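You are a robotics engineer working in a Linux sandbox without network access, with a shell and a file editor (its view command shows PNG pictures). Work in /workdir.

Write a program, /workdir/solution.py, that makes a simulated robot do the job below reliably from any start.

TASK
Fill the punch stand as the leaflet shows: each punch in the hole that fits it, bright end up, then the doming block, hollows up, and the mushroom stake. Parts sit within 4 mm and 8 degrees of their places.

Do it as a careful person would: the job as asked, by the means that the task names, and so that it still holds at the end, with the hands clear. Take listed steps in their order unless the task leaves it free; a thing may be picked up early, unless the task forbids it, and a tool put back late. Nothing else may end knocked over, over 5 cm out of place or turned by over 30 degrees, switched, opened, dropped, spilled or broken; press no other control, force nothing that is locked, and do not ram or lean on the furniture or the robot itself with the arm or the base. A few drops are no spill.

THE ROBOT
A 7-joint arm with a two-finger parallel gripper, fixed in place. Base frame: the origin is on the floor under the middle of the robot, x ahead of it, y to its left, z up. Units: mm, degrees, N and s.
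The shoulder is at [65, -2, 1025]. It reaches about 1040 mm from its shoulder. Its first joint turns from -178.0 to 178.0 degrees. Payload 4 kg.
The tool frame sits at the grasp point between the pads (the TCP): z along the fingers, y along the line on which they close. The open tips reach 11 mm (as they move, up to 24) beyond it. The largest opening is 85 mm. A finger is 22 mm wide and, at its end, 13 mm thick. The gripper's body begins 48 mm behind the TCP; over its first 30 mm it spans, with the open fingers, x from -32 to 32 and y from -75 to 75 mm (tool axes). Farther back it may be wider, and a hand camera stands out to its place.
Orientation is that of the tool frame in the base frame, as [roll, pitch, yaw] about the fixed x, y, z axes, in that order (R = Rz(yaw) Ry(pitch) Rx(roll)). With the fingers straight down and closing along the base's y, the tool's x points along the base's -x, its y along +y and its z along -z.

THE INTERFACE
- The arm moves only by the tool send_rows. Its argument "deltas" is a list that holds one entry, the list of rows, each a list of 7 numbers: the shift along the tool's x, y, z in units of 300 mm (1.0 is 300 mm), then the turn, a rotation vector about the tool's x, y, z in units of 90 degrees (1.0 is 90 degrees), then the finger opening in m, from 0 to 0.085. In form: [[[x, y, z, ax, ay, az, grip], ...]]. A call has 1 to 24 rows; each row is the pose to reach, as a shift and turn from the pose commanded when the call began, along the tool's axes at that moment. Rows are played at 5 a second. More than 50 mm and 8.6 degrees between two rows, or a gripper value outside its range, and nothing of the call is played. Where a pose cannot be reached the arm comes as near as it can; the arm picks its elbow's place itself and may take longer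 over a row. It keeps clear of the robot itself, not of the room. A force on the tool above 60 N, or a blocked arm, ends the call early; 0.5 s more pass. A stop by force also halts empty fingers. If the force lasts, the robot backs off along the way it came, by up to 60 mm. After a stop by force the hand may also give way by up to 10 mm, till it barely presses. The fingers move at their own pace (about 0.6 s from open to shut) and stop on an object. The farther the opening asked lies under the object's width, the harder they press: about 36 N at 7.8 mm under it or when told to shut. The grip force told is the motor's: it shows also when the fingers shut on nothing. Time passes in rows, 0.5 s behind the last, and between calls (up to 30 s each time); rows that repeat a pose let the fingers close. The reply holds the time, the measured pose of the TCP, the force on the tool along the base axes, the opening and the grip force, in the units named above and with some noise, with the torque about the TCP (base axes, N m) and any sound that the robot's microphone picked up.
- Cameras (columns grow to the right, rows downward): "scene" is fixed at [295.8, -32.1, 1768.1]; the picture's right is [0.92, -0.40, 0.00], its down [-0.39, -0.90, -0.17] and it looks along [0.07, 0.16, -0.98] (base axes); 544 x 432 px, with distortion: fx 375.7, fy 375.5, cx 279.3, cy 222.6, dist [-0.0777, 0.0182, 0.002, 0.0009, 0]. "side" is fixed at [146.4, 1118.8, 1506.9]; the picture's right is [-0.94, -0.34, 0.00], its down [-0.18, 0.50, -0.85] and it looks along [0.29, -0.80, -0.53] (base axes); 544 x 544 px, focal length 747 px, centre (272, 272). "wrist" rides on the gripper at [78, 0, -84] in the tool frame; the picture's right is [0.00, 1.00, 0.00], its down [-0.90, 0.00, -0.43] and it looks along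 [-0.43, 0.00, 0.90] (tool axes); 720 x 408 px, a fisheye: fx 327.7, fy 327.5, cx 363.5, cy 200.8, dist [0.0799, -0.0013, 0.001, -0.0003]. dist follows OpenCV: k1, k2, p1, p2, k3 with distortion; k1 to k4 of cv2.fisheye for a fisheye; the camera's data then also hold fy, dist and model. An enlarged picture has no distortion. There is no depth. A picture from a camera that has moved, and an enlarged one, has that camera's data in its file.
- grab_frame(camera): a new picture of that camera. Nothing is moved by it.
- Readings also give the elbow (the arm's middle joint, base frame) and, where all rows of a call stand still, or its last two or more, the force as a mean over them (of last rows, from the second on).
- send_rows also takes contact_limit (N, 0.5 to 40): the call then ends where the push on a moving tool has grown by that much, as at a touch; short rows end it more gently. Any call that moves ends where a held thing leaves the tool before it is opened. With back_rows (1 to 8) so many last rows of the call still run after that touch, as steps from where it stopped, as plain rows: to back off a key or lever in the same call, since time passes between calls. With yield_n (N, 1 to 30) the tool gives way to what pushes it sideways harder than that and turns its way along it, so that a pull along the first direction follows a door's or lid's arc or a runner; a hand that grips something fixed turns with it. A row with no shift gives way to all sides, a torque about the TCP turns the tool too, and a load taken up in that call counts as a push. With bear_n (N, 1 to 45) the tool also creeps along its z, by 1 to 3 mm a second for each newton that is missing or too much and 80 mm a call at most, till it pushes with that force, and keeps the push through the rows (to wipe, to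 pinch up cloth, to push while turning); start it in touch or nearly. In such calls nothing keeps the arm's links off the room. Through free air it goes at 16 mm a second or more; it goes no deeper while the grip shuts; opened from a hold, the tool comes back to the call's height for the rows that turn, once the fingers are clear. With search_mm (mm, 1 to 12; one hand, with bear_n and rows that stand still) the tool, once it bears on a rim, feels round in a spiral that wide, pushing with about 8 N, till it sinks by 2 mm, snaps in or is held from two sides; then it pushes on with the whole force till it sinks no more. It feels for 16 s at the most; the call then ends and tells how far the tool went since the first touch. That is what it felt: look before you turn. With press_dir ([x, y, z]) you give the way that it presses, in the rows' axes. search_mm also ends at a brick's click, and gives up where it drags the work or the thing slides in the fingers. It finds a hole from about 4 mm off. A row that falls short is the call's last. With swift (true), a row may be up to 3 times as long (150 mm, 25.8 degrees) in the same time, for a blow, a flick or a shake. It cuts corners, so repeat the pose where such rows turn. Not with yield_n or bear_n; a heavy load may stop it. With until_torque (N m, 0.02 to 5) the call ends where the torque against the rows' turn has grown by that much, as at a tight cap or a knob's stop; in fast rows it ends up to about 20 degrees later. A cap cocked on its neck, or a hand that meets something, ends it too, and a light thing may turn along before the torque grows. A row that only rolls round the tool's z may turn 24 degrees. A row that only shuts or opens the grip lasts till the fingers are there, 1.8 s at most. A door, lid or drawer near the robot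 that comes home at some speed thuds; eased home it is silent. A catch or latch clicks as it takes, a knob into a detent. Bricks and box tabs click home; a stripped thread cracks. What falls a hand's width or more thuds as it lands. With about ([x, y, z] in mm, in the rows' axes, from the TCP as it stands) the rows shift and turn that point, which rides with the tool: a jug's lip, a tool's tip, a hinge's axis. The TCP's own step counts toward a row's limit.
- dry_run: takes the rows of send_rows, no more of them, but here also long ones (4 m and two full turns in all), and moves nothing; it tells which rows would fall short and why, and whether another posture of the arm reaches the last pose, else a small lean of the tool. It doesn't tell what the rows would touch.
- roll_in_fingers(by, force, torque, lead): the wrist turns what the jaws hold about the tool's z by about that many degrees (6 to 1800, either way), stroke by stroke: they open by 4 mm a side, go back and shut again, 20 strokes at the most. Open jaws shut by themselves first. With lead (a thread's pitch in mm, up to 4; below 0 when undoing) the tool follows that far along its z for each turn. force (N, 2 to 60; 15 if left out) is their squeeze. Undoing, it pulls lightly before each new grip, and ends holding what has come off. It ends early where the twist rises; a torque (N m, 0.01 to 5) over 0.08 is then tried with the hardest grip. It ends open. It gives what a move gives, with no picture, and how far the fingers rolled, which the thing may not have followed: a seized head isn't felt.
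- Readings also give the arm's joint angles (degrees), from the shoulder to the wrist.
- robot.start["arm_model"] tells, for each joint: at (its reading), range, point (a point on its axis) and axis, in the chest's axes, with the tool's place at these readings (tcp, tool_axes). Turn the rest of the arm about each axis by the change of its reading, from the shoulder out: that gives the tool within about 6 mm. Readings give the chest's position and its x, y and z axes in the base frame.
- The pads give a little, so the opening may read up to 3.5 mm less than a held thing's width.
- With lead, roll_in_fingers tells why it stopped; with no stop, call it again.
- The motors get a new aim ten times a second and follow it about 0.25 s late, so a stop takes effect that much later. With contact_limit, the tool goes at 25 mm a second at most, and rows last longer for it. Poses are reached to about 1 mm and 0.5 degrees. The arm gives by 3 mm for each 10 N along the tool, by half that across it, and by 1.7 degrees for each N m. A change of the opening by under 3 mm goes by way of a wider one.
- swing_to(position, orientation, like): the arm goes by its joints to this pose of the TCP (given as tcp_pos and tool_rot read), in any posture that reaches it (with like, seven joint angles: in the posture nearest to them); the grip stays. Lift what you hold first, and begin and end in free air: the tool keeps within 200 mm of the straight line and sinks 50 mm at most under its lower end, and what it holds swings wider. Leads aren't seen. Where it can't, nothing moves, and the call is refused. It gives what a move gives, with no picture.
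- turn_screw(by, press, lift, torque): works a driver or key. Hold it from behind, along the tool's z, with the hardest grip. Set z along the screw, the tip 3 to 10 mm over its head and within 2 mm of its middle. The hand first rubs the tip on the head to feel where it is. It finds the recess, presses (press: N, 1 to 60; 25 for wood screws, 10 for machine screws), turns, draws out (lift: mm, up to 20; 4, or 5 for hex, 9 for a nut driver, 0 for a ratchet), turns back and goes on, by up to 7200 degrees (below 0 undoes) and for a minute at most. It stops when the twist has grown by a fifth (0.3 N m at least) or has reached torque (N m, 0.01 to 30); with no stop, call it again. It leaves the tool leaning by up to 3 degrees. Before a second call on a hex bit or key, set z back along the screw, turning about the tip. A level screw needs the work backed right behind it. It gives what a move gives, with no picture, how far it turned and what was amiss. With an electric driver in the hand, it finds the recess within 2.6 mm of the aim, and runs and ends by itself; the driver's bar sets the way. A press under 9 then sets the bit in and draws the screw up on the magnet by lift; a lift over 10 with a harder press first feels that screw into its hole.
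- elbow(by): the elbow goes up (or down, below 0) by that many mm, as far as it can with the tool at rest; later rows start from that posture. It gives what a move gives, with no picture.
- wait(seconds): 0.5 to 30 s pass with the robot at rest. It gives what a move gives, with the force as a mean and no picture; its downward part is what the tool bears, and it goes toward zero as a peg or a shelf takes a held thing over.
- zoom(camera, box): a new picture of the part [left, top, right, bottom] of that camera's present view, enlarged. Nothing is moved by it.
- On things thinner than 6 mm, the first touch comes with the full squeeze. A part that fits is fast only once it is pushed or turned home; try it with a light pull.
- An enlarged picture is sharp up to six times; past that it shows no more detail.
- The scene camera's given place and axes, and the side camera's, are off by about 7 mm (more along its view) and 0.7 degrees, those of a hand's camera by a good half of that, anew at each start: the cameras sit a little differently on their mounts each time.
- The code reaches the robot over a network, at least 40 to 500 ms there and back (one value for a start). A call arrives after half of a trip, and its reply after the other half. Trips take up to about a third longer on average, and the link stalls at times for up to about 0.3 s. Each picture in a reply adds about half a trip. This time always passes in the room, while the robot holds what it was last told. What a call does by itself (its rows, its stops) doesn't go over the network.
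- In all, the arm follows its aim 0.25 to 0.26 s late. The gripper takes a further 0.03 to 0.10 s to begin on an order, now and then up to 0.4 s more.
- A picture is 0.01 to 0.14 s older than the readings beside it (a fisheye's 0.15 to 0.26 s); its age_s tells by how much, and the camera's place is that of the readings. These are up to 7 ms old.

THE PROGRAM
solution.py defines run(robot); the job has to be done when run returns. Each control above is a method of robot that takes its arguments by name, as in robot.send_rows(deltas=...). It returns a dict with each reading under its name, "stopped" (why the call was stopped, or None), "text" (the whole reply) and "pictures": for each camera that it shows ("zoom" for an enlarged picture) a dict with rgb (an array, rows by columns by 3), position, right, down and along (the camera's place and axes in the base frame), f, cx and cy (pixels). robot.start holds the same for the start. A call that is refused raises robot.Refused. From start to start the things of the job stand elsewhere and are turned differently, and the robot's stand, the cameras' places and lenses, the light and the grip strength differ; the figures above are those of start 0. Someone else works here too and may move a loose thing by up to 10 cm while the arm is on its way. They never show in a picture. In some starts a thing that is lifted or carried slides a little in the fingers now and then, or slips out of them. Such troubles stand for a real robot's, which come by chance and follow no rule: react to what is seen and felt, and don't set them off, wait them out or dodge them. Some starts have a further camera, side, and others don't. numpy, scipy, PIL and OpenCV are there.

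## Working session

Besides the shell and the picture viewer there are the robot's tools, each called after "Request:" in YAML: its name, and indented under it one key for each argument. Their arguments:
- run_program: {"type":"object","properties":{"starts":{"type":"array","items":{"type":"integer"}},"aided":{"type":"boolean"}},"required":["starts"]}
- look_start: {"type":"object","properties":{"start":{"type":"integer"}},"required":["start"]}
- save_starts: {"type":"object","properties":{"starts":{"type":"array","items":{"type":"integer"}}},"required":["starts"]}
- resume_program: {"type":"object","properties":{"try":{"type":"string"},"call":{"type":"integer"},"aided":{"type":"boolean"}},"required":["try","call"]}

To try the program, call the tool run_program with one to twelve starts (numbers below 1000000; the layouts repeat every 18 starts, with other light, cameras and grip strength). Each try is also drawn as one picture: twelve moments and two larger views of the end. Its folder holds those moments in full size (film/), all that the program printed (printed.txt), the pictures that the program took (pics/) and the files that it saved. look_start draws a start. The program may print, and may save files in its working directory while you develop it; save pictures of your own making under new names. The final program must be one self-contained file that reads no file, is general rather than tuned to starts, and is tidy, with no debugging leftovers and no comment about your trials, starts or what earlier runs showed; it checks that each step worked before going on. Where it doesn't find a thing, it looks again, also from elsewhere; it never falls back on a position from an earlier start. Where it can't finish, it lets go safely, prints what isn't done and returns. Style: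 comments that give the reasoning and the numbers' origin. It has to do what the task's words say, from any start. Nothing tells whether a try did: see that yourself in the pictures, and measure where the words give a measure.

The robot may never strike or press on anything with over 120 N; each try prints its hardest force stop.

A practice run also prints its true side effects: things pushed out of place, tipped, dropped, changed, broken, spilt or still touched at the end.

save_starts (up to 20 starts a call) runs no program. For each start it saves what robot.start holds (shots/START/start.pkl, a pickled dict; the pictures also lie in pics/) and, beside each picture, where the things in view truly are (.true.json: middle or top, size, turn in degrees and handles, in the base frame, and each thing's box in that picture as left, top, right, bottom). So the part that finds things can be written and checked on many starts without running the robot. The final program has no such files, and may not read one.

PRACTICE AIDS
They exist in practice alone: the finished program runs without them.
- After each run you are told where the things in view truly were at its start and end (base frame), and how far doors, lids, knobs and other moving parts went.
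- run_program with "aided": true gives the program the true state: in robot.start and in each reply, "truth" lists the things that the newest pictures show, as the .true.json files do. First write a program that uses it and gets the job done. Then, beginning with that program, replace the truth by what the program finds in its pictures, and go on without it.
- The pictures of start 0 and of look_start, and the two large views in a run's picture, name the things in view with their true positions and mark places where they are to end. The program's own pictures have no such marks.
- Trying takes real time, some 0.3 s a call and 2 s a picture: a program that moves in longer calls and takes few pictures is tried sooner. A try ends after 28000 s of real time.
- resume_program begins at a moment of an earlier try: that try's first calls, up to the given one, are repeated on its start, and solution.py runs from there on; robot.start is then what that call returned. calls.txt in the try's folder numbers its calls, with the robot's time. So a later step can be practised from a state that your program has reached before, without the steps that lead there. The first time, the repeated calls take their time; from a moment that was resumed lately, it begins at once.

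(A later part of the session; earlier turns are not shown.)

Request:
run_program:
  starts: [840012,840013,840014,840015,840016,840017,840018,840019,840020,840021,840022,840023]

```text
start 840012: the program ran to its end; ended at 896 s after 479 calls; force stops 0; side effects: none; picture: runs/035_start840012/film.png
truly, at the start (base frame, mm): medium doming punch middle [507.0, 528.0, 767.0], turned -90.0 degrees; narrow liner middle [494.0, 481.0, 763.0], turned 90.0 degrees; broad planisher middle [502.0, 433.0, 763.0], turned -90.0 degrees; tiny doming punch middle [503.0, 384.0, 764.0], turned -90.0 degrees; wide liner middle [502.0, 19.0, 765.0], turned -90.0 degrees; big doming punch middle [489.0, -31.0, 769.0], turned 90.0 degrees; slim planisher middle [500.0, -77.0, 762.0], turned -90.0 degrees; small doming punch middle [489.0, -126.0, 765.0], turned 90.0 degrees; doming block middle [630.0, 545.0, 758.0], turned -85.0 degrees; mushroom stake middle [647.0, -28.0, 791.0], turned -90.0 degrees; punch stand middle [527.0, 202.0, 767.0], turned -90.0 degrees
truly, at the end (base frame, mm): medium doming punch middle [573.0, 177.0, 810.0], turned 21.0 degrees; narrow liner middle [527.0, 293.0, 806.0], turned -90.0 degrees; broad planisher middle [528.0, 127.0, 809.0], turned -90.0 degrees; tiny doming punch middle [574.0, 287.0, 806.0], turned -119.0 degrees; wide liner middle [527.0, 243.0, 809.0], turned -90.0 degrees; big doming punch middle [573.0, 117.0, 813.0], turned -41.0 degrees; slim planisher middle [528.0, 188.0, 806.0], turned -90.0 degrees; small doming punch middle [574.0, 235.0, 808.0], turned -22.0 degrees; doming block middle [478.0, 255.0, 793.0], turned -90.0 degrees; mushroom stake middle [477.0, 147.0, 806.0],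 turned -90.0 degrees; punch stand middle [527.0, 202.0, 767.0], turned -90.0 degrees; green work board middle [552.0, 202.0, 749.0], turned -90.0 degrees; leaflet middle [859.0, 232.0, 863.0], turned -90.0 degrees
The stand is filled.

start 840013: the program ran to its end; ended at 1077 s after 512 calls; force stops 0; side effects: none; picture: runs/035_start840013/film.png
truly, at the start (base frame, mm): medium doming punch middle [557.0, 428.0, 767.0], turned -90.0 degrees; narrow liner middle [544.0, 381.0, 763.0], turned 90.0 degrees; broad planisher middle [552.0, 333.0, 763.0], turned -90.0 degrees; tiny doming punch middle [553.0, 284.0, 764.0], turned -90.0 degrees; wide liner middle [552.0, -81.0, 765.0], turned -90.0 degrees; big doming punch middle [539.0, -131.0, 769.0], turned 90.0 degrees; slim planisher middle [550.0, -177.0, 762.0], turned -90.0 degrees; small doming punch middle [539.0, -226.0, 765.0], turned 90.0 degrees; doming block middle [724.0, 421.0, 758.0], turned -38.0 degrees; mushroom stake middle [697.0, -128.0, 791.0], turned -90.0 degrees; punch stand middle [577.0, 102.0, 767.0], turned -90.0 degrees
truly, at the end (base frame, mm): medium doming punch middle [625.0, 77.0, 810.0], turned 2.0 degrees; narrow liner middle [578.0, 192.0, 806.0], turned -90.0 degrees; broad planisher middle [578.0, 28.0, 809.0], turned -90.0 degrees; tiny doming punch middle [624.0, 187.0, 806.0], turned -140.0 degrees; wide liner middle [578.0, 142.0, 809.0], turned -89.0 degrees; big doming punch middle [625.0, 18.0, 813.0], turned -41.0 degrees; slim planisher middle [578.0, 88.0, 806.0], turned -90.0 degrees; small doming punch middle [624.0, 134.0, 808.0], turned -41.0 degrees; doming block middle [527.0, 154.0, 793.0], turned -89.0 degrees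; mushroom stake middle [528.0, 47.0, 806.0], turned -90.0 degrees; punch stand middle [577.0, 102.0, 767.0], turned -90.0 degrees; green work board middle [602.0, 102.0, 749.0], turned -90.0 degrees; leaflet middle [915.0, 117.0, 863.0], turned -89.0 degrees
The stand is filled.

start 840014: the program ran to its end; ended at 936 s after 521 calls; force stops 0; side effects: none; picture: runs/035_start840014/film.png
truly, at the start (base frame, mm): medium doming punch middle [607.0, 428.0, 767.0], turned -90.0 degrees; narrow liner middle [594.0, 381.0, 763.0], turned 90.0 degrees; broad planisher middle [602.0, 333.0, 763.0], turned -90.0 degrees; tiny doming punch middle [603.0, 284.0, 764.0], turned -90.0 degrees; wide liner middle [602.0, -81.0, 765.0], turned -90.0 degrees; big doming punch middle [589.0, -131.0, 769.0], turned 90.0 degrees; slim planisher middle [600.0, -177.0, 762.0], turned -90.0 degrees; small doming punch middle [589.0, -226.0, 765.0], turned 90.0 degrees; doming block middle [758.0, 372.0, 758.0], turned 9.0 degrees; mushroom stake middle [747.0, -128.0, 791.0], turned -90.0 degrees; punch stand middle [627.0, 102.0, 767.0], turned -90.0 degrees; green work board middle [652.0, 102.0, 749.0], turned -90.0 degrees
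truly, at the end (base frame, mm): medium doming punch middle [674.0, 78.0, 810.0], turned 2.0 degrees; narrow liner middle [628.0, 193.0, 806.0], turned -90.0 degrees; broad planisher middle [628.0, 28.0, 809.0], turned -90.0 degrees; tiny doming punch middle [674.0, 187.0, 806.0], turned -139.0 degrees; wide liner middle [628.0, 143.0, 809.0], turned -90.0 degrees; big doming punch middle [674.0, 17.0, 813.0], turned -62.0 degrees; slim planisher middle [628.0, 88.0, 806.0], turned -90.0 degrees; small doming punch middle [674.0, 135.0, 808.0], turned -41.0 degrees; doming block middle [579.0, 155.0, 793.0], turned -90.0 degrees; mushroom stake middle [579.0, 47.0, 806.0], turned -90.0 degrees; punch stand middle [627.0, 102.0, 767.0], turned -90.0 degrees; green work board middle [652.0, 102.0, 749.0], turned -90.0 degrees; leaflet middle [961.0, 34.0, 863.0], turned -93.0 degrees
The stand is filled.

start 840015: the program ran to its end; ended at 882 s after 457 calls; force stops 0; side effects: none; picture: runs/035_start840015/film.png
truly, at the start (base frame, mm): medium doming punch middle [457.0, 378.0, 767.0], turned -90.0 degrees; narrow liner middle [444.0, 331.0, 763.0], turned 90.0 degrees; broad planisher middle [452.0, 283.0, 763.0], turned -90.0 degrees; tiny doming punch middle [453.0, 234.0, 764.0], turned -90.0 degrees; wide liner middle [452.0, -131.0, 765.0], turned -90.0 degrees; big doming punch middle [439.0, -181.0, 769.0], turned 90.0 degrees; slim planisher middle [450.0, -227.0, 762.0], turned -90.0 degrees; small doming punch middle [439.0, -276.0, 765.0], turned 90.0 degrees; doming block middle [598.0, 318.0, 758.0], turned 83.0 degrees; mushroom stake middle [597.0, -178.0, 791.0], turned -90.0 degrees; punch stand middle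 [477.0, 52.0, 767.0], turned -90.0 degrees; green work board middle [502.0, 52.0, 749.0], turned -90.0 degrees; leaflet middle [814.0, 85.0, 863.0], turned -93.0 degrees
truly, at the end (base frame, mm): medium doming punch middle [524.0, 27.0, 810.0], turned 22.0 degrees; narrow liner middle [477.0, 143.0, 806.0], turned -90.0 degrees; broad planisher middle [478.0, -23.0, 809.0], turned -90.0 degrees; tiny doming punch middle [524.0, 138.0, 806.0], turned -139.0 degrees; wide liner middle [478.0, 92.0, 809.0], turned -90.0 degrees; big doming punch middle [524.0, -33.0, 813.0], turned -41.0 degrees; slim planisher middle [478.0, 37.0, 806.0], turned -90.0 degrees; small doming punch middle [524.0, 84.0, 808.0], turned -40.0 degrees; doming block middle [428.0, 103.0, 793.0], turned -90.0 degrees; mushroom stake middle [428.0, -3.0, 806.0], turned -90.0 degrees; punch stand middle [477.0, 52.0, 767.0], turned -90.0 degrees; green work board middle [502.0, 52.0, 749.0], turned -90.0 degrees
doming block: it does not seem to lie as it did
The stand is filled.

start 840016: the program ran to its end; ended at 1018 s after 550 calls; force stops 0; side effects: none; picture: runs/035_start840016/film.png
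truly, at the start (base frame, mm): medium doming punch middle [304.0, 555.0, 767.0], turned -45.0 degrees; narrow liner middle [328.0, 513.0, 763.0], turned 135.0 degrees; broad planisher middle [367.0, 484.0, 763.0], turned -45.0 degrees; tiny doming punch middle [402.0, 450.0, 764.0], turned -45.0 degrees; wide liner middle [660.0, 192.0, 765.0], turned -45.0 degrees; big doming punch middle [686.0, 147.0, 769.0], turned 135.0 degrees; slim planisher middle [726.0, 122.0, 762.0], turned -45.0 degrees; small doming punch middle [753.0, 79.0, 765.0], turned 135.0 degrees; doming block middle [502.0, 615.0, 758.0], turned 158.0 degrees; mushroom stake middle [795.0, 261.0, 791.0], turned -45.0 degrees; punch stand middle [548.0, 339.0, 767.0], turned -45.0 degrees; green work board middle [566.0, 356.0, 749.0], turned -45.0 degrees
truly, at the end (base frame, mm): medium doming punch middle [599.0, 354.0, 810.0], turned -14.0 degrees; narrow liner middle [485.0, 403.0, 806.0], turned -45.0 degrees; broad planisher middle [602.0, 286.0, 809.0], turned -45.0 degrees; tiny doming punch middle [521.0, 432.0, 806.0], turned -113.0 degrees; wide liner middle [520.0, 368.0, 809.0], turned -45.0 degrees; big doming punch middle [641.0, 312.0, 813.0], turned -17.0 degrees; slim planisher middle [559.0, 329.0, 806.0], turned -45.0 degrees; small doming punch middle [558.0, 395.0, 808.0], turned 4.0 degrees; doming block middle [477.0, 341.0, 793.0], turned -46.0 degrees; mushroom stake middle [552.0, 265.0, 806.0], turned -46.0 degrees; punch stand middle [548.0, 339.0, 767.0], turned -45.0 degrees; green work board middle [566.0, 356.0, 749.0], turned -45.0 degrees; leaflet middle [803.0, 557.0, 863.0], turned -43.0 degrees
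medium doming punch: it slipped out of the fingers
broad planisher: it slipped out of the fingers
The stand is filled.

start 840017: the program ran to its end; ended at 878 s after 437 calls; force stops 0; side effects: none; picture: runs/035_start840017/film.png
truly, at the start (base frame, mm): medium doming punch middle [457.0, 577.0, 767.0], turned -90.0 degrees; narrow liner middle [445.0, 531.0, 763.0], turned 90.0 degrees; broad planisher middle [452.0, 483.0, 763.0], turned -90.0 degrees; tiny doming punch middle [453.0, 434.0, 764.0], turned -90.0 degrees; wide liner middle [452.0, 69.0, 765.0], turned -90.0 degrees; big doming punch middle [439.0, 19.0, 769.0], turned 90.0 degrees; slim planisher middle [450.0, -27.0, 762.0], turned -90.0 degrees; small doming punch middle [439.0, -76.0, 765.0], turned 90.0 degrees; doming block middle [551.0, 444.0, 758.0], turned 138.0 degrees; mushroom stake middle [597.0, 22.0, 791.0], turned -90.0 degrees
truly, at the end (base frame, mm): medium doming punch middle [524.0, 227.0, 810.0], turned 41.0 degrees; narrow liner middle [478.0, 342.0, 806.0], turned -89.0 degrees; broad planisher middle [478.0, 177.0, 809.0], turned -91.0 degrees; tiny doming punch middle [524.0, 337.0, 806.0], turned -118.0 degrees; wide liner middle [478.0, 291.0, 809.0], turned -90.0 degrees; big doming punch middle [523.0, 167.0, 813.0], turned -41.0 degrees; slim planisher middle [478.0, 237.0, 806.0], turned -90.0 degrees; small doming punch middle [524.0, 284.0, 808.0], turned 18.0 degrees; doming block middle [428.0, 305.0, 793.0], turned -90.0 degrees; mushroom stake middle [428.0, 197.0, 806.0], turned -92.0 degrees; punch stand middle [477.0, 252.0, 767.0], turned -90.0 degrees; green work board middle [502.0, 252.0, 749.0], turned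 -90.0 degrees
medium doming punch: the arm cannot take it anywhere from where it is
medium doming punch: the arm cannot take it anywhere from where it is
The stand is filled.

start 840018: the program ran to its end; ended at 1056 s after 553 calls; force stops 0; side effects: none; picture: runs/035_start840018/film.png
truly, at the start (base frame, mm): medium doming punch middle [557.0, 428.0, 767.0], turned -90.0 degrees; narrow liner middle [544.0, 381.0, 763.0], turned 90.0 degrees; broad planisher middle [552.0, 333.0, 763.0], turned -90.0 degrees; tiny doming punch middle [553.0, 284.0, 764.0], turned -90.0 degrees; wide liner middle [552.0, -81.0, 765.0], turned -90.0 degrees; big doming punch middle [539.0, -131.0, 769.0], turned 90.0 degrees; slim planisher middle [550.0, -177.0, 762.0], turned -90.0 degrees; small doming punch middle [539.0, -226.0, 765.0], turned 90.0 degrees; doming block middle [658.0, 341.0, 758.0], turned -20.0 degrees; mushroom stake middle [697.0, -128.0, 791.0], turned -90.0 degrees; punch stand middle [577.0, 102.0, 767.0], turned -90.0 degrees; green work board middle [602.0, 102.0, 749.0], turned -90.0 degrees
truly, at the end (base frame, mm): medium doming punch middle [624.0, 78.0, 810.0], turned 2.0 degrees; narrow liner middle [577.0, 192.0, 806.0], turned -90.0 degrees; broad planisher middle [577.0, 27.0, 809.0], turned -90.0 degrees; tiny doming punch middle [624.0, 188.0, 806.0], turned -138.0 degrees; wide liner middle [578.0, 142.0, 809.0], turned -90.0 degrees; big doming punch middle [624.0, 18.0, 813.0], turned -41.0 degrees; slim planisher middle [578.0, 88.0, 806.0], turned -90.0 degrees; small doming punch middle [624.0, 134.0, 808.0], turned -42.0 degrees; doming block middle [527.0, 154.0, 793.0], turned -90.0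 degrees; mushroom stake middle [527.0, 47.0, 806.0], turned -90.0 degrees; punch stand middle [577.0, 102.0, 767.0], turned -90.0 degrees; green work board middle [602.0, 102.0, 749.0], turned -90.0 degrees; leaflet middle [900.0, 91.0, 863.0], turned -90.0 degrees
broad planisher: it slipped out of the fingers
broad planisher: it slipped out of the fingers
The stand is filled.

start 840019: the program ran to its end; ended at 909 s after 470 calls; force stops 0; side effects: none; picture: runs/035_start840019/film.png
truly, at the start (base frame, mm): medium doming punch middle [407.0, 528.0, 767.0], turned -90.0 degrees; narrow liner middle [394.0, 481.0, 763.0], turned 90.0 degrees; broad planisher middle [402.0, 433.0, 763.0], turned -90.0 degrees; tiny doming punch middle [403.0, 384.0, 764.0], turned -90.0 degrees; wide liner middle [402.0, 19.0, 765.0], turned -90.0 degrees; big doming punch middle [389.0, -31.0, 769.0], turned 90.0 degrees; slim planisher middle [400.0, -77.0, 762.0], turned -90.0 degrees; small doming punch middle [389.0, -126.0, 765.0], turned 90.0 degrees; doming block middle [459.0, 599.0, 743.0], turned 5.0 degrees; mushroom stake middle [547.0, -28.0, 791.0], turned -90.0 degrees; punch stand middle [427.0, 202.0, 767.0], turned -90.0 degrees; green work board middle [452.0, 202.0, 749.0], turned -90.0 degrees; leaflet middle [760.0, 212.0, 863.0], turned -88.0 degrees
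truly, at the end (base frame, mm): medium doming punch middle [474.0, 178.0, 810.0], turned 2.0 degrees; narrow liner middle [427.0, 292.0, 806.0], turned -90.0 degrees; broad planisher middle [427.0, 127.0, 809.0], turned -90.0 degrees; tiny doming punch middle [474.0, 287.0, 806.0], turned -119.0 degrees; wide liner middle [427.0, 242.0, 809.0], turned -90.0 degrees; big doming punch middle [474.0, 117.0, 813.0], turned -20.0 degrees; slim planisher middle [427.0, 187.0, 806.0], turned -90.0 degrees; small doming punch middle [474.0, 234.0, 808.0], turned 20.0 degrees; doming block middle [378.0, 255.0, 793.0], turned -90.0 degrees; mushroom stake middle [377.0, 148.0, 806.0], turned -90.0 degrees; punch stand middle [427.0, 202.0, 767.0], turned -90.0 degrees; green work board middle [452.0, 202.0, 749.0], turned -90.0 degrees; leaflet middle [760.0, 212.0, 863.0], turned -88.0 degrees
The stand is filled.

start 840020: the program ran to its end; ended at 874 s after 451 calls; force stops 0; side effects: none; picture: runs/035_start840020/film.png
truly, at the start (base frame, mm): medium doming punch middle [767.0, 49.0, 767.0], turned -135.0 degrees; narrow liner middle [725.0, 26.0, 763.0], turned 45.0 degrees; broad planisher middle [696.0, -14.0, 763.0], turned -135.0 degrees; tiny doming punch middle [663.0, -49.0, 764.0], turned -135.0 degrees; wide liner middle [404.0, -306.0, 765.0], turned -135.0 degrees; big doming punch middle [359.0, -332.0, 769.0], turned 45.0 degrees; slim planisher middle [334.0, -372.0, 762.0], turned -135.0 degrees; small doming punch middle [291.0, -399.0, 765.0], turned 45.0 degrees; doming block middle [609.0, -337.0, 758.0], turned -138.0 degrees; mushroom stake middle [473.0, -442.0, 791.0], turned -135.0 degrees; punch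 stand middle [551.0, -195.0, 767.0], turned -135.0 degrees; green work board middle [568.0, -212.0, 749.0], turned -135.0 degrees
truly, at the end (base frame, mm): medium doming punch middle [566.0, -246.0, 810.0], turned -43.0 degrees; narrow liner middle [615.0, -132.0, 806.0], turned -135.0 degrees; broad planisher middle [498.0, -248.0, 809.0], turned -135.0 degrees; tiny doming punch middle [644.0, -168.0, 806.0], turned -162.0 degrees; wide liner middle [579.0, -167.0, 809.0], turned -135.0 degrees; big doming punch middle [524.0, -287.0, 813.0], turned -66.0 degrees; slim planisher middle [541.0, -205.0, 806.0], turned -135.0 degrees; small doming punch middle [607.0, -205.0, 808.0], turned -66.0 degrees; doming block middle [553.0, -123.0, 793.0], turned -135.0 degrees; mushroom stake middle [477.0, -199.0, 806.0], turned -135.0 degrees; punch stand middle [551.0, -195.0, 767.0], turned -135.0 degrees; green work board middle [568.0, -212.0, 749.0], turned -135.0 degrees
The stand is filled.

start 840021: the program ran to its end; ended at 878 s after 466 calls; force stops 0; side effects: none; picture: runs/035_start840021/film.png
truly, at the start (base frame, mm): medium doming punch middle [457.0, 428.0, 767.0], turned -90.0 degrees; narrow liner middle [444.0, 381.0, 763.0], turned 90.0 degrees; broad planisher middle [452.0, 333.0, 763.0], turned -90.0 degrees; tiny doming punch middle [453.0, 284.0, 764.0], turned -90.0 degrees; wide liner middle [452.0, -81.0, 765.0], turned -90.0 degrees; big doming punch middle [439.0, -131.0, 769.0], turned 90.0 degrees; slim planisher middle [450.0, -177.0, 762.0], turned -90.0 degrees; small doming punch middle [439.0, -226.0, 765.0], turned 90.0 degrees; doming block middle [537.0, 273.0, 758.0], turned 3.0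 degrees; mushroom stake middle [597.0, -128.0, 791.0], turned -90.0 degrees
truly, at the end (base frame, mm): medium doming punch middle [524.0, 78.0, 810.0], turned 3.0 degrees; narrow liner middle [477.0, 193.0, 806.0], turned -90.0 degrees; broad planisher middle [478.0, 27.0, 809.0], turned -90.0 degrees; tiny doming punch middle [524.0, 187.0, 806.0], turned -139.0 degrees; wide liner middle [477.0, 142.0, 809.0], turned -90.0 degrees; big doming punch middle [524.0, 18.0, 813.0], turned -41.0 degrees; slim planisher middle [478.0, 87.0, 806.0], turned -89.0 degrees; small doming punch middle [524.0, 134.0, 808.0], turned -41.0 degrees; doming block middle [427.0, 154.0, 793.0], turned -91.0 degrees; mushroom stake middle [428.0, 47.0, 806.0], turned -90.0 degrees; punch stand middle [477.0, 102.0, 767.0], turned -90.0 degrees; green work board middle [502.0, 102.0, 749.0], turned -90.0 degrees
The stand is filled.

start 840022: the program ran to its end; ended at 1082 s after 536 calls; force stops 0; side effects: none; picture: runs/035_start840022/film.png
truly, at the start (base frame, mm): medium doming punch middle [507.0, 378.0, 767.0], turned -90.0 degrees; narrow liner middle [494.0, 331.0, 763.0], turned 90.0 degrees; broad planisher middle [502.0, 283.0, 763.0], turned -90.0 degrees; tiny doming punch middle [503.0, 234.0, 764.0], turned -90.0 degrees; wide liner middle [502.0, -131.0, 765.0], turned -90.0 degrees; big doming punch middle [489.0, -181.0, 769.0], turned 90.0 degrees; slim planisher middle [500.0, -227.0, 762.0], turned -90.0 degrees; small doming punch middle [489.0, -276.0, 765.0], turned 90.0 degrees; doming block middle [720.0, 343.0, 758.0], turned -94.0 degrees; mushroom stake middle [647.0, -178.0, 791.0], turned -90.0 degrees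; punch stand middle [527.0, 52.0, 767.0], turned -90.0 degrees; green work board middle [552.0, 52.0, 749.0], turned -90.0 degrees; blue name plate middle [517.0, 555.0, 766.0], turned -90.0 degrees; red name plate middle [565.0, 555.0, 766.0], turned -90.0 degrees; plate block middle [565.0, 555.0, 740.0], turned -90.0 degrees
truly, at the end (base frame, mm): medium doming punch middle [574.0, 27.0, 810.0], turned 1.0 degrees; narrow liner middle [528.0, 142.0, 806.0], turned -90.0 degrees; broad planisher middle [528.0, -23.0, 809.0], turned -90.0 degrees; tiny doming punch middle [573.0, 137.0, 806.0], turned -139.0 degrees; wide liner middle [527.0, 92.0, 809.0], turned -90.0 degrees; big doming punch middle [574.0, -33.0, 813.0], turned -42.0 degrees; slim planisher middle [528.0, 38.0, 806.0], turned -90.0 degrees; small doming punch middle [574.0, 84.0, 808.0], turned -41.0 degrees; doming block middle [478.0, 105.0, 793.0], turned -90.0 degrees; mushroom stake middle [478.0, -3.0, 806.0], turned -93.0 degrees; punch stand middle [527.0, 52.0, 767.0], turned -90.0 degrees; green work board middle [552.0, 52.0, 749.0], turned -90.0 degrees
wide liner: it slipped out of the fingers
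The stand is filled.

start 840023: the program ran to its end; ended at 1068 s after 467 calls; force stops 0; side effects: none; picture: runs/035_start840023/film.png
truly, at the start (base frame, mm): medium doming punch middle [457.0, 378.0, 767.0], turned -90.0 degrees; narrow liner middle [444.0, 331.0, 763.0], turned 90.0 degrees; broad planisher middle [452.0, 283.0, 763.0], turned -90.0 degrees; tiny doming punch middle [453.0, 234.0, 764.0], turned -90.0 degrees; wide liner middle [452.0, -131.0, 765.0], turned -90.0 degrees; big doming punch middle [439.0, -181.0, 769.0], turned 90.0 degrees; slim planisher middle [450.0, -227.0, 762.0], turned -90.0 degrees; small doming punch middle [439.0, -276.0, 765.0], turned 90.0 degrees; doming block middle [472.0, 450.0, 743.0], turned -1.0 degrees; mushroom stake middle [597.0, -178.0, 791.0], turned -90.0 degrees; punch stand middle [477.0, 52.0, 767.0], turned -90.0 degrees; green work board middle [502.0, 52.0, 749.0], turned -90.0 degrees
truly, at the end (base frame, mm): medium doming punch middle [524.0, 27.0, 810.0], turned 1.0 degrees; narrow liner middle [478.0, 142.0, 806.0], turned -90.0 degrees; broad planisher middle [478.0, -23.0, 809.0], turned -90.0 degrees; tiny doming punch middle [524.0, 138.0, 806.0], turned -140.0 degrees; wide liner middle [478.0, 92.0, 809.0], turned -90.0 degrees; big doming punch middle [525.0, -33.0, 813.0], turned -40.0 degrees; slim planisher middle [478.0, 38.0, 806.0], turned -90.0 degrees; small doming punch middle [524.0, 84.0, 808.0], turned -21.0 degrees; doming block middle [429.0, 105.0, 793.0], turned -90.0 degrees; mushroom stake middle [428.0, -3.0, 806.0], turned -90.0 degrees; punch stand middle [477.0, 52.0, 767.0], turned -90.0 degrees; green work board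 middle [502.0, 52.0, 749.0], turned -90.0 degrees
The stand is filled.
```

```bash
cd /workdir && md5sum solution.py bak/final_e.py && cat src/*.py | md5sum && cat dev/endpics.py && python3 dev/endpics.py 035 && ls runs | tail -20
```

```text
af25f7d0c42eaf7da519a46a1778c166  solution.py
af25f7d0c42eaf7da519a46a1778c166  bak/final_e.py
af25f7d0c42eaf7da519a46a1778c166  -
import sys,glob,os,cv2,numpy as np
tiles=[]
for d in sorted(sum([glob.glob(f'runs/{r}_start*') for r in sys.argv[1:]],[])):
    f=sorted(glob.glob(d+'/pics/*zoom*.png'),key=lambda p:int(os.path.basename(p).split('_')[0]))[-1]
    im=cv2.imread(f); h,w=im.shape[:2]; s=400/max(h,w); im=cv2.resize(im,None,fx=s,fy=s,interpolation=cv2.INTER_AREA)
    t=np.zeros((400,400,3),np.uint8); t[:im.shape[0],:im.shape[1]]=im; cv2.putText(t,d.split('start')[1],(5,22),0,.8,(0,255,255),2); tiles.append(t)
while len(tiles)%4: tiles.append(np.zeros_like(tiles[0]))
cv2.imwrite('/tmp/ends.png',np.vstack([np.hstack(tiles[i:i+4]) for i in range(0,len(tiles),4)]))
033_start840005
033_start840006
033_start840007
033_start840008
033_start840009
033_start840010
033_start840011
034_start840007
035_start840012
035_start840013
035_start840014
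035_start840015
035_start840016
035_start840017
035_start840018
035_start840019
035_start840020
035_start840021
035_start840022
035_start840023
```

View /tmp/ends.png

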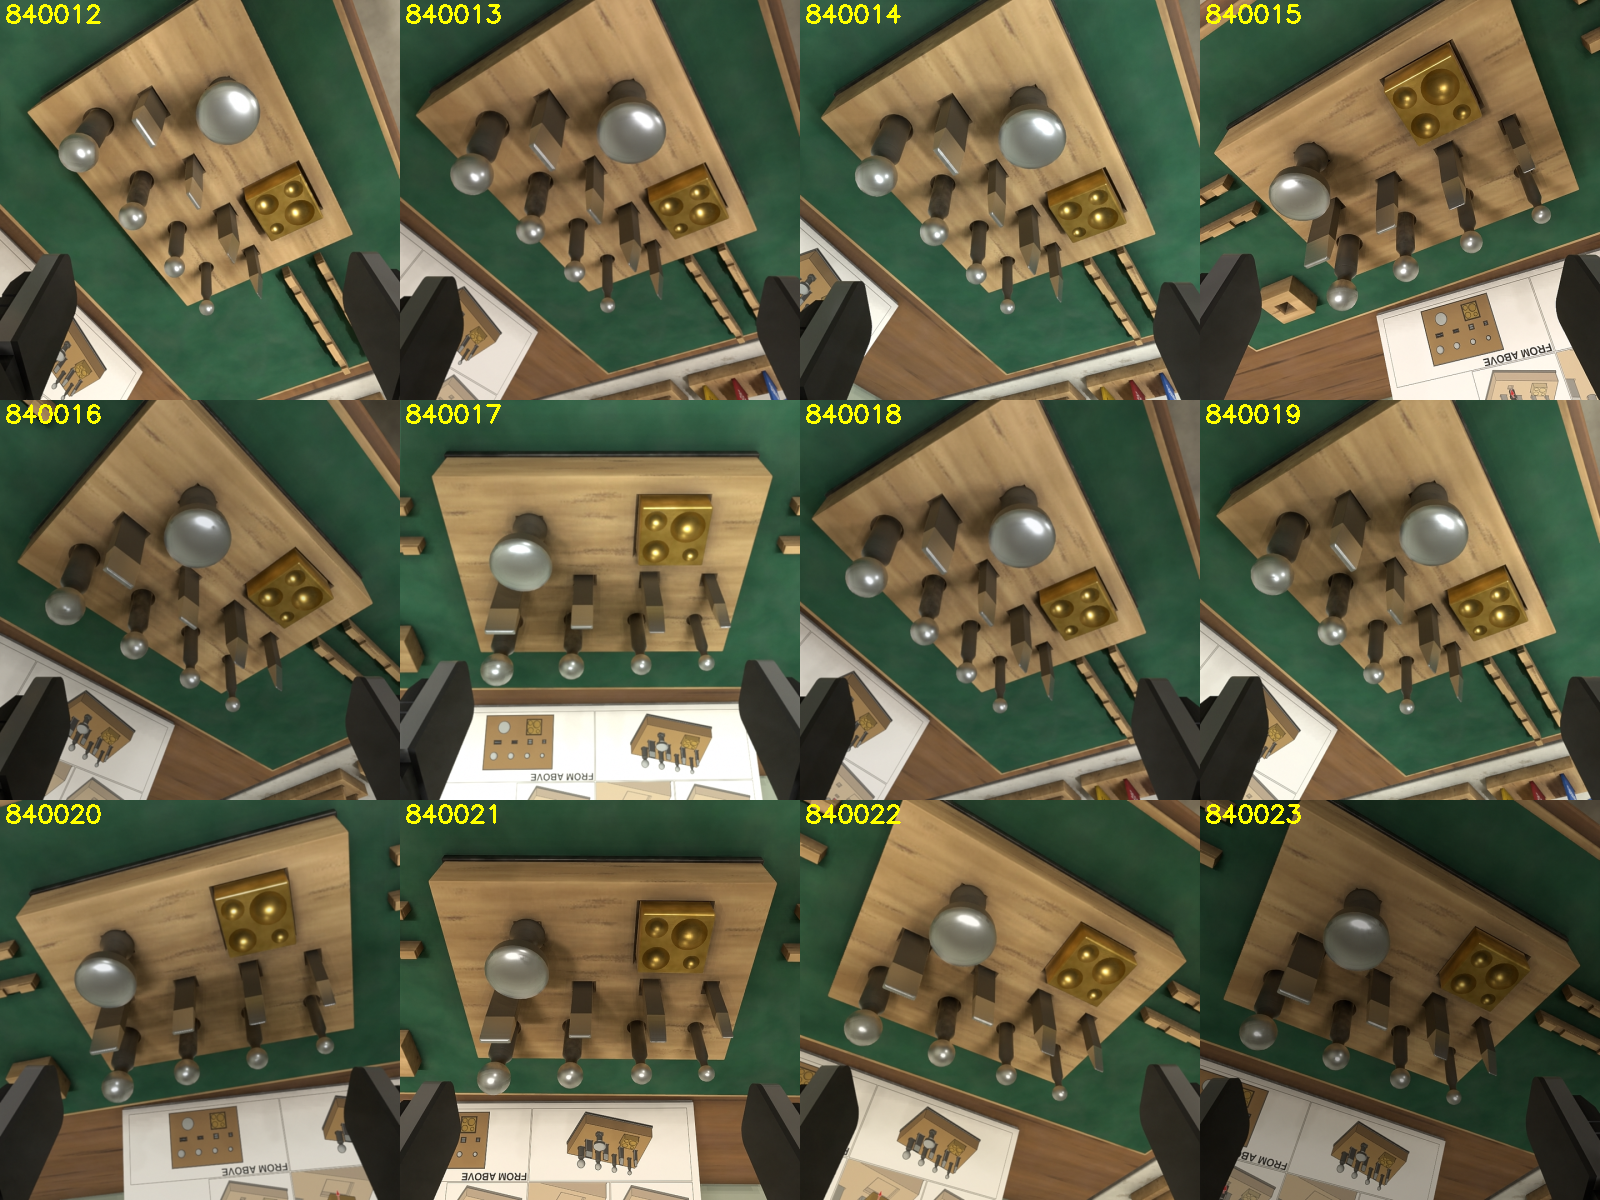

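```bash
cd /workdir && cat runs/035_start840017/printed.txt; ls runs/035_start840017; ls runs/035_start840017/pics | wc -l; wc -l src/*.py
```

```text
medium doming punch: the arm cannot take it anywhere from where it is
medium doming punch: the arm cannot take it anywhere from where it is
The stand is filled.
calls.txt
film
film.png
pics
printed.txt
solution.py
122
  136 src/a_geometry.py
  269 src/b_parts.py
  100 src/c_arm.py
  378 src/d_plan.py
  100 src/e_motion.py
  185 src/f_sight.py
  311 src/g_eyes.py
  243 src/h_job.py
 1722 total
```

```bash
cd /workdir && cat src/h_job.py
```

```text
# ---------------------------------------------------------------- the job

TRIES = 10      # carries for one part in one round; a plain one takes one or two


class Job:
    def __init__(self, robot):
        self.parts = parts_in_order()
        self.punches = [part for part in self.parts if isinstance(part, Punch)]
        self.planner = Planner(Kinematics(robot.start), self.parts)
        self.arm = Arm(robot, self.planner)
        self.eyes = Eyes(self.arm, self.planner)

    def survey(self, swivel):
        """Find the bench and all the parts, so that none of them is in the way unseen."""
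        planner, eyes = self.planner, self.eyes
        wide = eyes.survey_bench(swivel)
        yaw = heading(planner.board[:3, 0])
        # The punches are much alike, so both racks are seen before it is decided which one is which.
        pairs = [eyes.pair(carry(planner.board, np.array([x, y, 20])), 120, [yaw + 90, yaw - 90])
                 for x, y in RACKS[::-1]]
        for part, (x, y) in product(eyes.recognise(pairs, self.punches), RACKS):
            place = carry(inv(planner.board), part.middle(part.pose))
            if norm(place[:2] - [x, y]) < 90 and abs(part.pose[:3, 2] @ planner.board[:3, 0]) > 0.99:
                part.notch = shift(x, place[1], NOTCH_HEIGHT)
        for part in self.parts:
            if part.pose is None:
                seen = [pair for view in wide for pair in eyes.candidates(part, view, 2, 1)]
                seen.sort(key=lambda pair: -pair[0])
                hints = [part.middle(pose) for pose in planner.likely_poses(part)[3:] + [pose for _, pose in seen]]
                self.attempt(eyes.find, part, hints)

    def pick(self, part, leg):
        """Grip the part and lift it free."""
        arm, grasp = self.arm, leg.grasp
        pick = part.pose @ grasp.pose
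        arm.grip(grasp.width + GAP)
        arm.travel(leg.before)
        arm.settle(pick @ shift(z=-STAND_OFF), 2.5)
        # It may have been moved meanwhile.  After a failure it has been measured anew, and a poor view will do.
        if not self.eyes.confirm(part, any(part.failures.values())):
            raise Setback('it does not seem to lie as it did')
        arm.settle(pick @ shift(z=-22))
        arm.move(pick, step=4)
        if not arm.is_at(pick, 4, 3):
            raise Setback('the fingers met something')
        arm.grip(0)
        # The pads give by up to 3.5 mm.
        if not -3.5 < arm.width - grasp.width < 2.5:
            raise Setback('the fingers did not get hold of it')
        # The pads have centred the part between them; along them it stays as it lay.
        offset, swivel = difference(pick, arm.pose)
        arm.part, arm.grasp = part, grasp._replace(pose=grasp.pose @ shift(offset[0], 0, offset[2]) @ turn(y=swivel[1]))
        top = shift(z=self.planner.lift(part, part.pose)) @ arm.pose
        arm.move(top, limit=30)
        if not arm.is_at(top, 5, 3):
            arm.move(pick)
            arm.part = None
            raise Setback('it does not come free')

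    def aim(self, part, leg):
        """Bring the part over its goal and measure it in the fingers; gives the leg as it has to be now."""
        arm, planner, eyes = self.arm, self.planner, self.eyes
        followed = False
        for _ in range(5):
            arm.travel(leg.over)
            view = eyes.snap(part.middle(part.pose), 75)
            arm.grasp = eyes.measure_grasp(view)
            part.pose = arm.pose @ inv(arm.grasp.pose)
            if leg.seated and not followed and eyes.stand_has_moved(view):
                eyes.follow_stand()
                followed = True
            else:
                offset, swivel = difference(leg.grasp.pose, arm.grasp.pose)
                short = planner.shortfall(part, arm.grasp, leg.goal, leg.seated, planner.obstacles(part), True)
                if short is not None and norm(offset) < 8 and norm(swivel) < 6:
                    return leg._replace(short=short)
            leg = planner.plan(part, arm.posture, arm.grasp, leg.seated)
        raise Setback('it keeps shifting in the fingers')

    def lower(self, part, leg):
        """Lower the part by touch; gives whether it has gone far enough to be let go."""
        arm, place = self.arm, leg.goal @ self.arm.grasp.pose
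        hover = shift(z=self.planner.lift(part, leg.goal)) @ place
        # Heights of the TCP: with the part well inside its hole or notch, and standing on the rim.
        inside = place[2, 3] + max(part.depth / 2 if leg.seated else 1, leg.short) + 1.5
        rim = place[2, 3] + (part.depth if leg.seated else 0)
        arm.settle(hover)
        arm.move(shift(z=leg.short or -2) @ place, step=3, limit=8)
        if inside < arm.pose[2, 3] < rim + 8:
            arm.move(arm.pose, rest=3, limit=None, bear_n=9, search_mm=5, press_dir=(-arm.pose[2, :3]).tolist())
        # A rest need not be met exactly, as the part is looked at anew there.
        if arm.pose[2, 3] <= inside + (0 if leg.seated else 4):
            return True
        arm.move(shift(z=hover[2, 3] - arm.pose[2, 3]) @ arm.pose, limit=30)
        return False

    def put(self, part, leg):
        """Take the held part to its goal and let go; if it will not go in, lay it down for a new grip."""
        for attempt in range(5):
            leg = self.aim(part, leg)
            if self.lower(part, leg):
                self.let_go()
                part.pose = leg.goal
                part.sure = leg.seated and self.eyes.confirm(part)
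                return
            leg = self.planner.plan(part, self.arm.posture, self.arm.grasp, leg.seated and attempt < 2)
        raise Setback('it does not go down into its place')

    def let_go(self):
        """Open a little, and back out along the fingers."""
        arm = self.arm
        arm.grip(arm.opening or (arm.width if arm.part is None else arm.grasp.width) + GAP)
        arm.move(arm.pose @ shift(z=-STAND_OFF))

    def lay_down(self, part):
        self.put(part, self.planner.plan(part, self.arm.posture, self.arm.grasp, direct=False))

    def set_down(self, part):
        """The last resort with a held part: straight down until it touches something."""
        self.arm.move(shift(z=self.planner.board[2, 3] - 20 - part.heights(part.pose).min()) @ self.arm.pose, limit=6)

    def recover(self, part):
        """After a setback: be rid of the part if it is still held, and get the hand into free air."""
        arm, top = self.arm, self.planner.board[2, 3]
        if arm.part is None or not self.attempt(self.lay_down, part):
            if arm.part is not None:
                self.attempt(self.set_down, part)
            self.let_go()
        lowest = carry(arm.pose, self.planner.hand(arm.opening))[:, 2].min()
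        if lowest < top + 70:
            arm.move(shift(z=top + 70 - lowest) @ arm.pose)

    def convey(self, part, leg):
        """Carry out one leg; if that goes wrong, gives hints where the part may be now."""
        source, part.sure, hints = part.pose, False, []
        try:
            self.pick(part, leg)
            self.put(part, leg)
            return hints
        except Slip as why:
            print(f'{part.name}: {why}')
            # It is likely to lie under the hand, or back where it came from.
            hints, part.pose = [part.middle(part.pose)], source
        except MISHAPS as why:
            print(f'{part.name}: {why}')
            part.failures[leg.grasp.family] += 1
        self.recover(part)
        return hints

    def drag(self, part, step, pose, before):
        """Set the shut fingers down on the part, and slide it along; they hold it better than mat or wood do."""
        arm, part.sure = self.arm, False
        arm.travel(before)
        arm.grip(0)
        arm.settle(shift(z=12) @ pose)
        arm.move(shift(z=-15) @ pose, step=2, limit=4)
        arm.move(shift(*step) @ arm.pose, limit=None, bear_n=8)
        part.pose = shift(*step) @ part.pose

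    def make_room(self, part):
        """For a part that has fallen where the fingers cannot get at it: take away a neighbour that is in the way.

        First the leaflet is measured, as the room that was kept free for it may be all that is lacking.
        If it is the stand or a rail that is in the way, the part itself is dragged out.
        """
        if self.eyes.measure_leaflet():
            return
        for other in self.planner.blockers(part):
            try:
                leg = self.planner.plan(other, self.arm.posture, direct=False)
            except Setback:
                continue
            self.eyes.find(other, self.convey(other, leg))
            part.sure = False
            return
        for step in self.planner.drags(part):
            if press := self.planner.press(part, step, self.arm.posture):
                self.attempt(self.drag, part, step, *press)
                self.recover(part)
                return
        raise Setback('the arm cannot take it anywhere from where it is')

    def seat(self, part):
        """Carry the part, by way of rests if need be, until it is seen in its seat."""
        hints = []
        for _ in range(TRIES):
            if not part.sure:
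                self.eyes.find(part, hints)
            if self.planner.is_seated(part):
                return
            leg = None
            with suppress(Setback):
                leg = self.planner.plan(part, self.arm.posture)
            # Each failure makes a grasp dearer; if one is still the best after three, there is no other.
            if leg is None or part.failures[leg.grasp.family] >= 3:
                part.failures.clear()
                self.make_room(part)
            else:
                hints = self.convey(part, leg)

    def check(self, parts):
        """Look over the stand once more: a later carry may have upset what was seated."""
        seated = [part for part in parts if self.planner.is_seated(part)]
        for part in seated:
            part.sure = False
        self.attempt(self.eyes.inspect, carry(self.planner.stand, np.array([0, 0, 25])), seated, 150)
        # Where this overview leaves a doubt, a closer look decides.
        for part in seated:
            if not self.planner.is_seated(part):
                self.attempt(self.eyes.find, part)

    def attempt(self, step, subject, *arguments):
        """Run a step of the job; gives whether it worked, and prints why not."""
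        try:
            step(subject, *arguments)
            return True
        except MISHAPS as why:
            print(f'{subject.name}: {why}' if isinstance(subject, Part) else why)
            return False

    def work(self):
        # A survey that fails is repeated from other sides.
        if not any(self.attempt(self.survey, swivel) for swivel in (0, 25, -25, 45)):
            return
        # The punches come first; the block and the stake only follow once those have been checked.
        for group in (self.punches, self.parts):
            for _ in range(3):
                for part in group:
                    # The leaflet's order holds: a part gets a fresh look and a second chance before the next one.
                    if not self.attempt(self.seat, part):
                        part.sure = False
                        self.attempt(self.seat, part)
                self.check(group)
                if all(self.planner.is_seated(part) for part in group):
                    break


def run(robot):
    job = Job(robot)
    job.work()
    missing = [part.name for part in job.parts if not job.planner.is_seated(part)]
    print('Not in place: ' + ', '.join(missing) if missing else 'The stand is filled.')
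```

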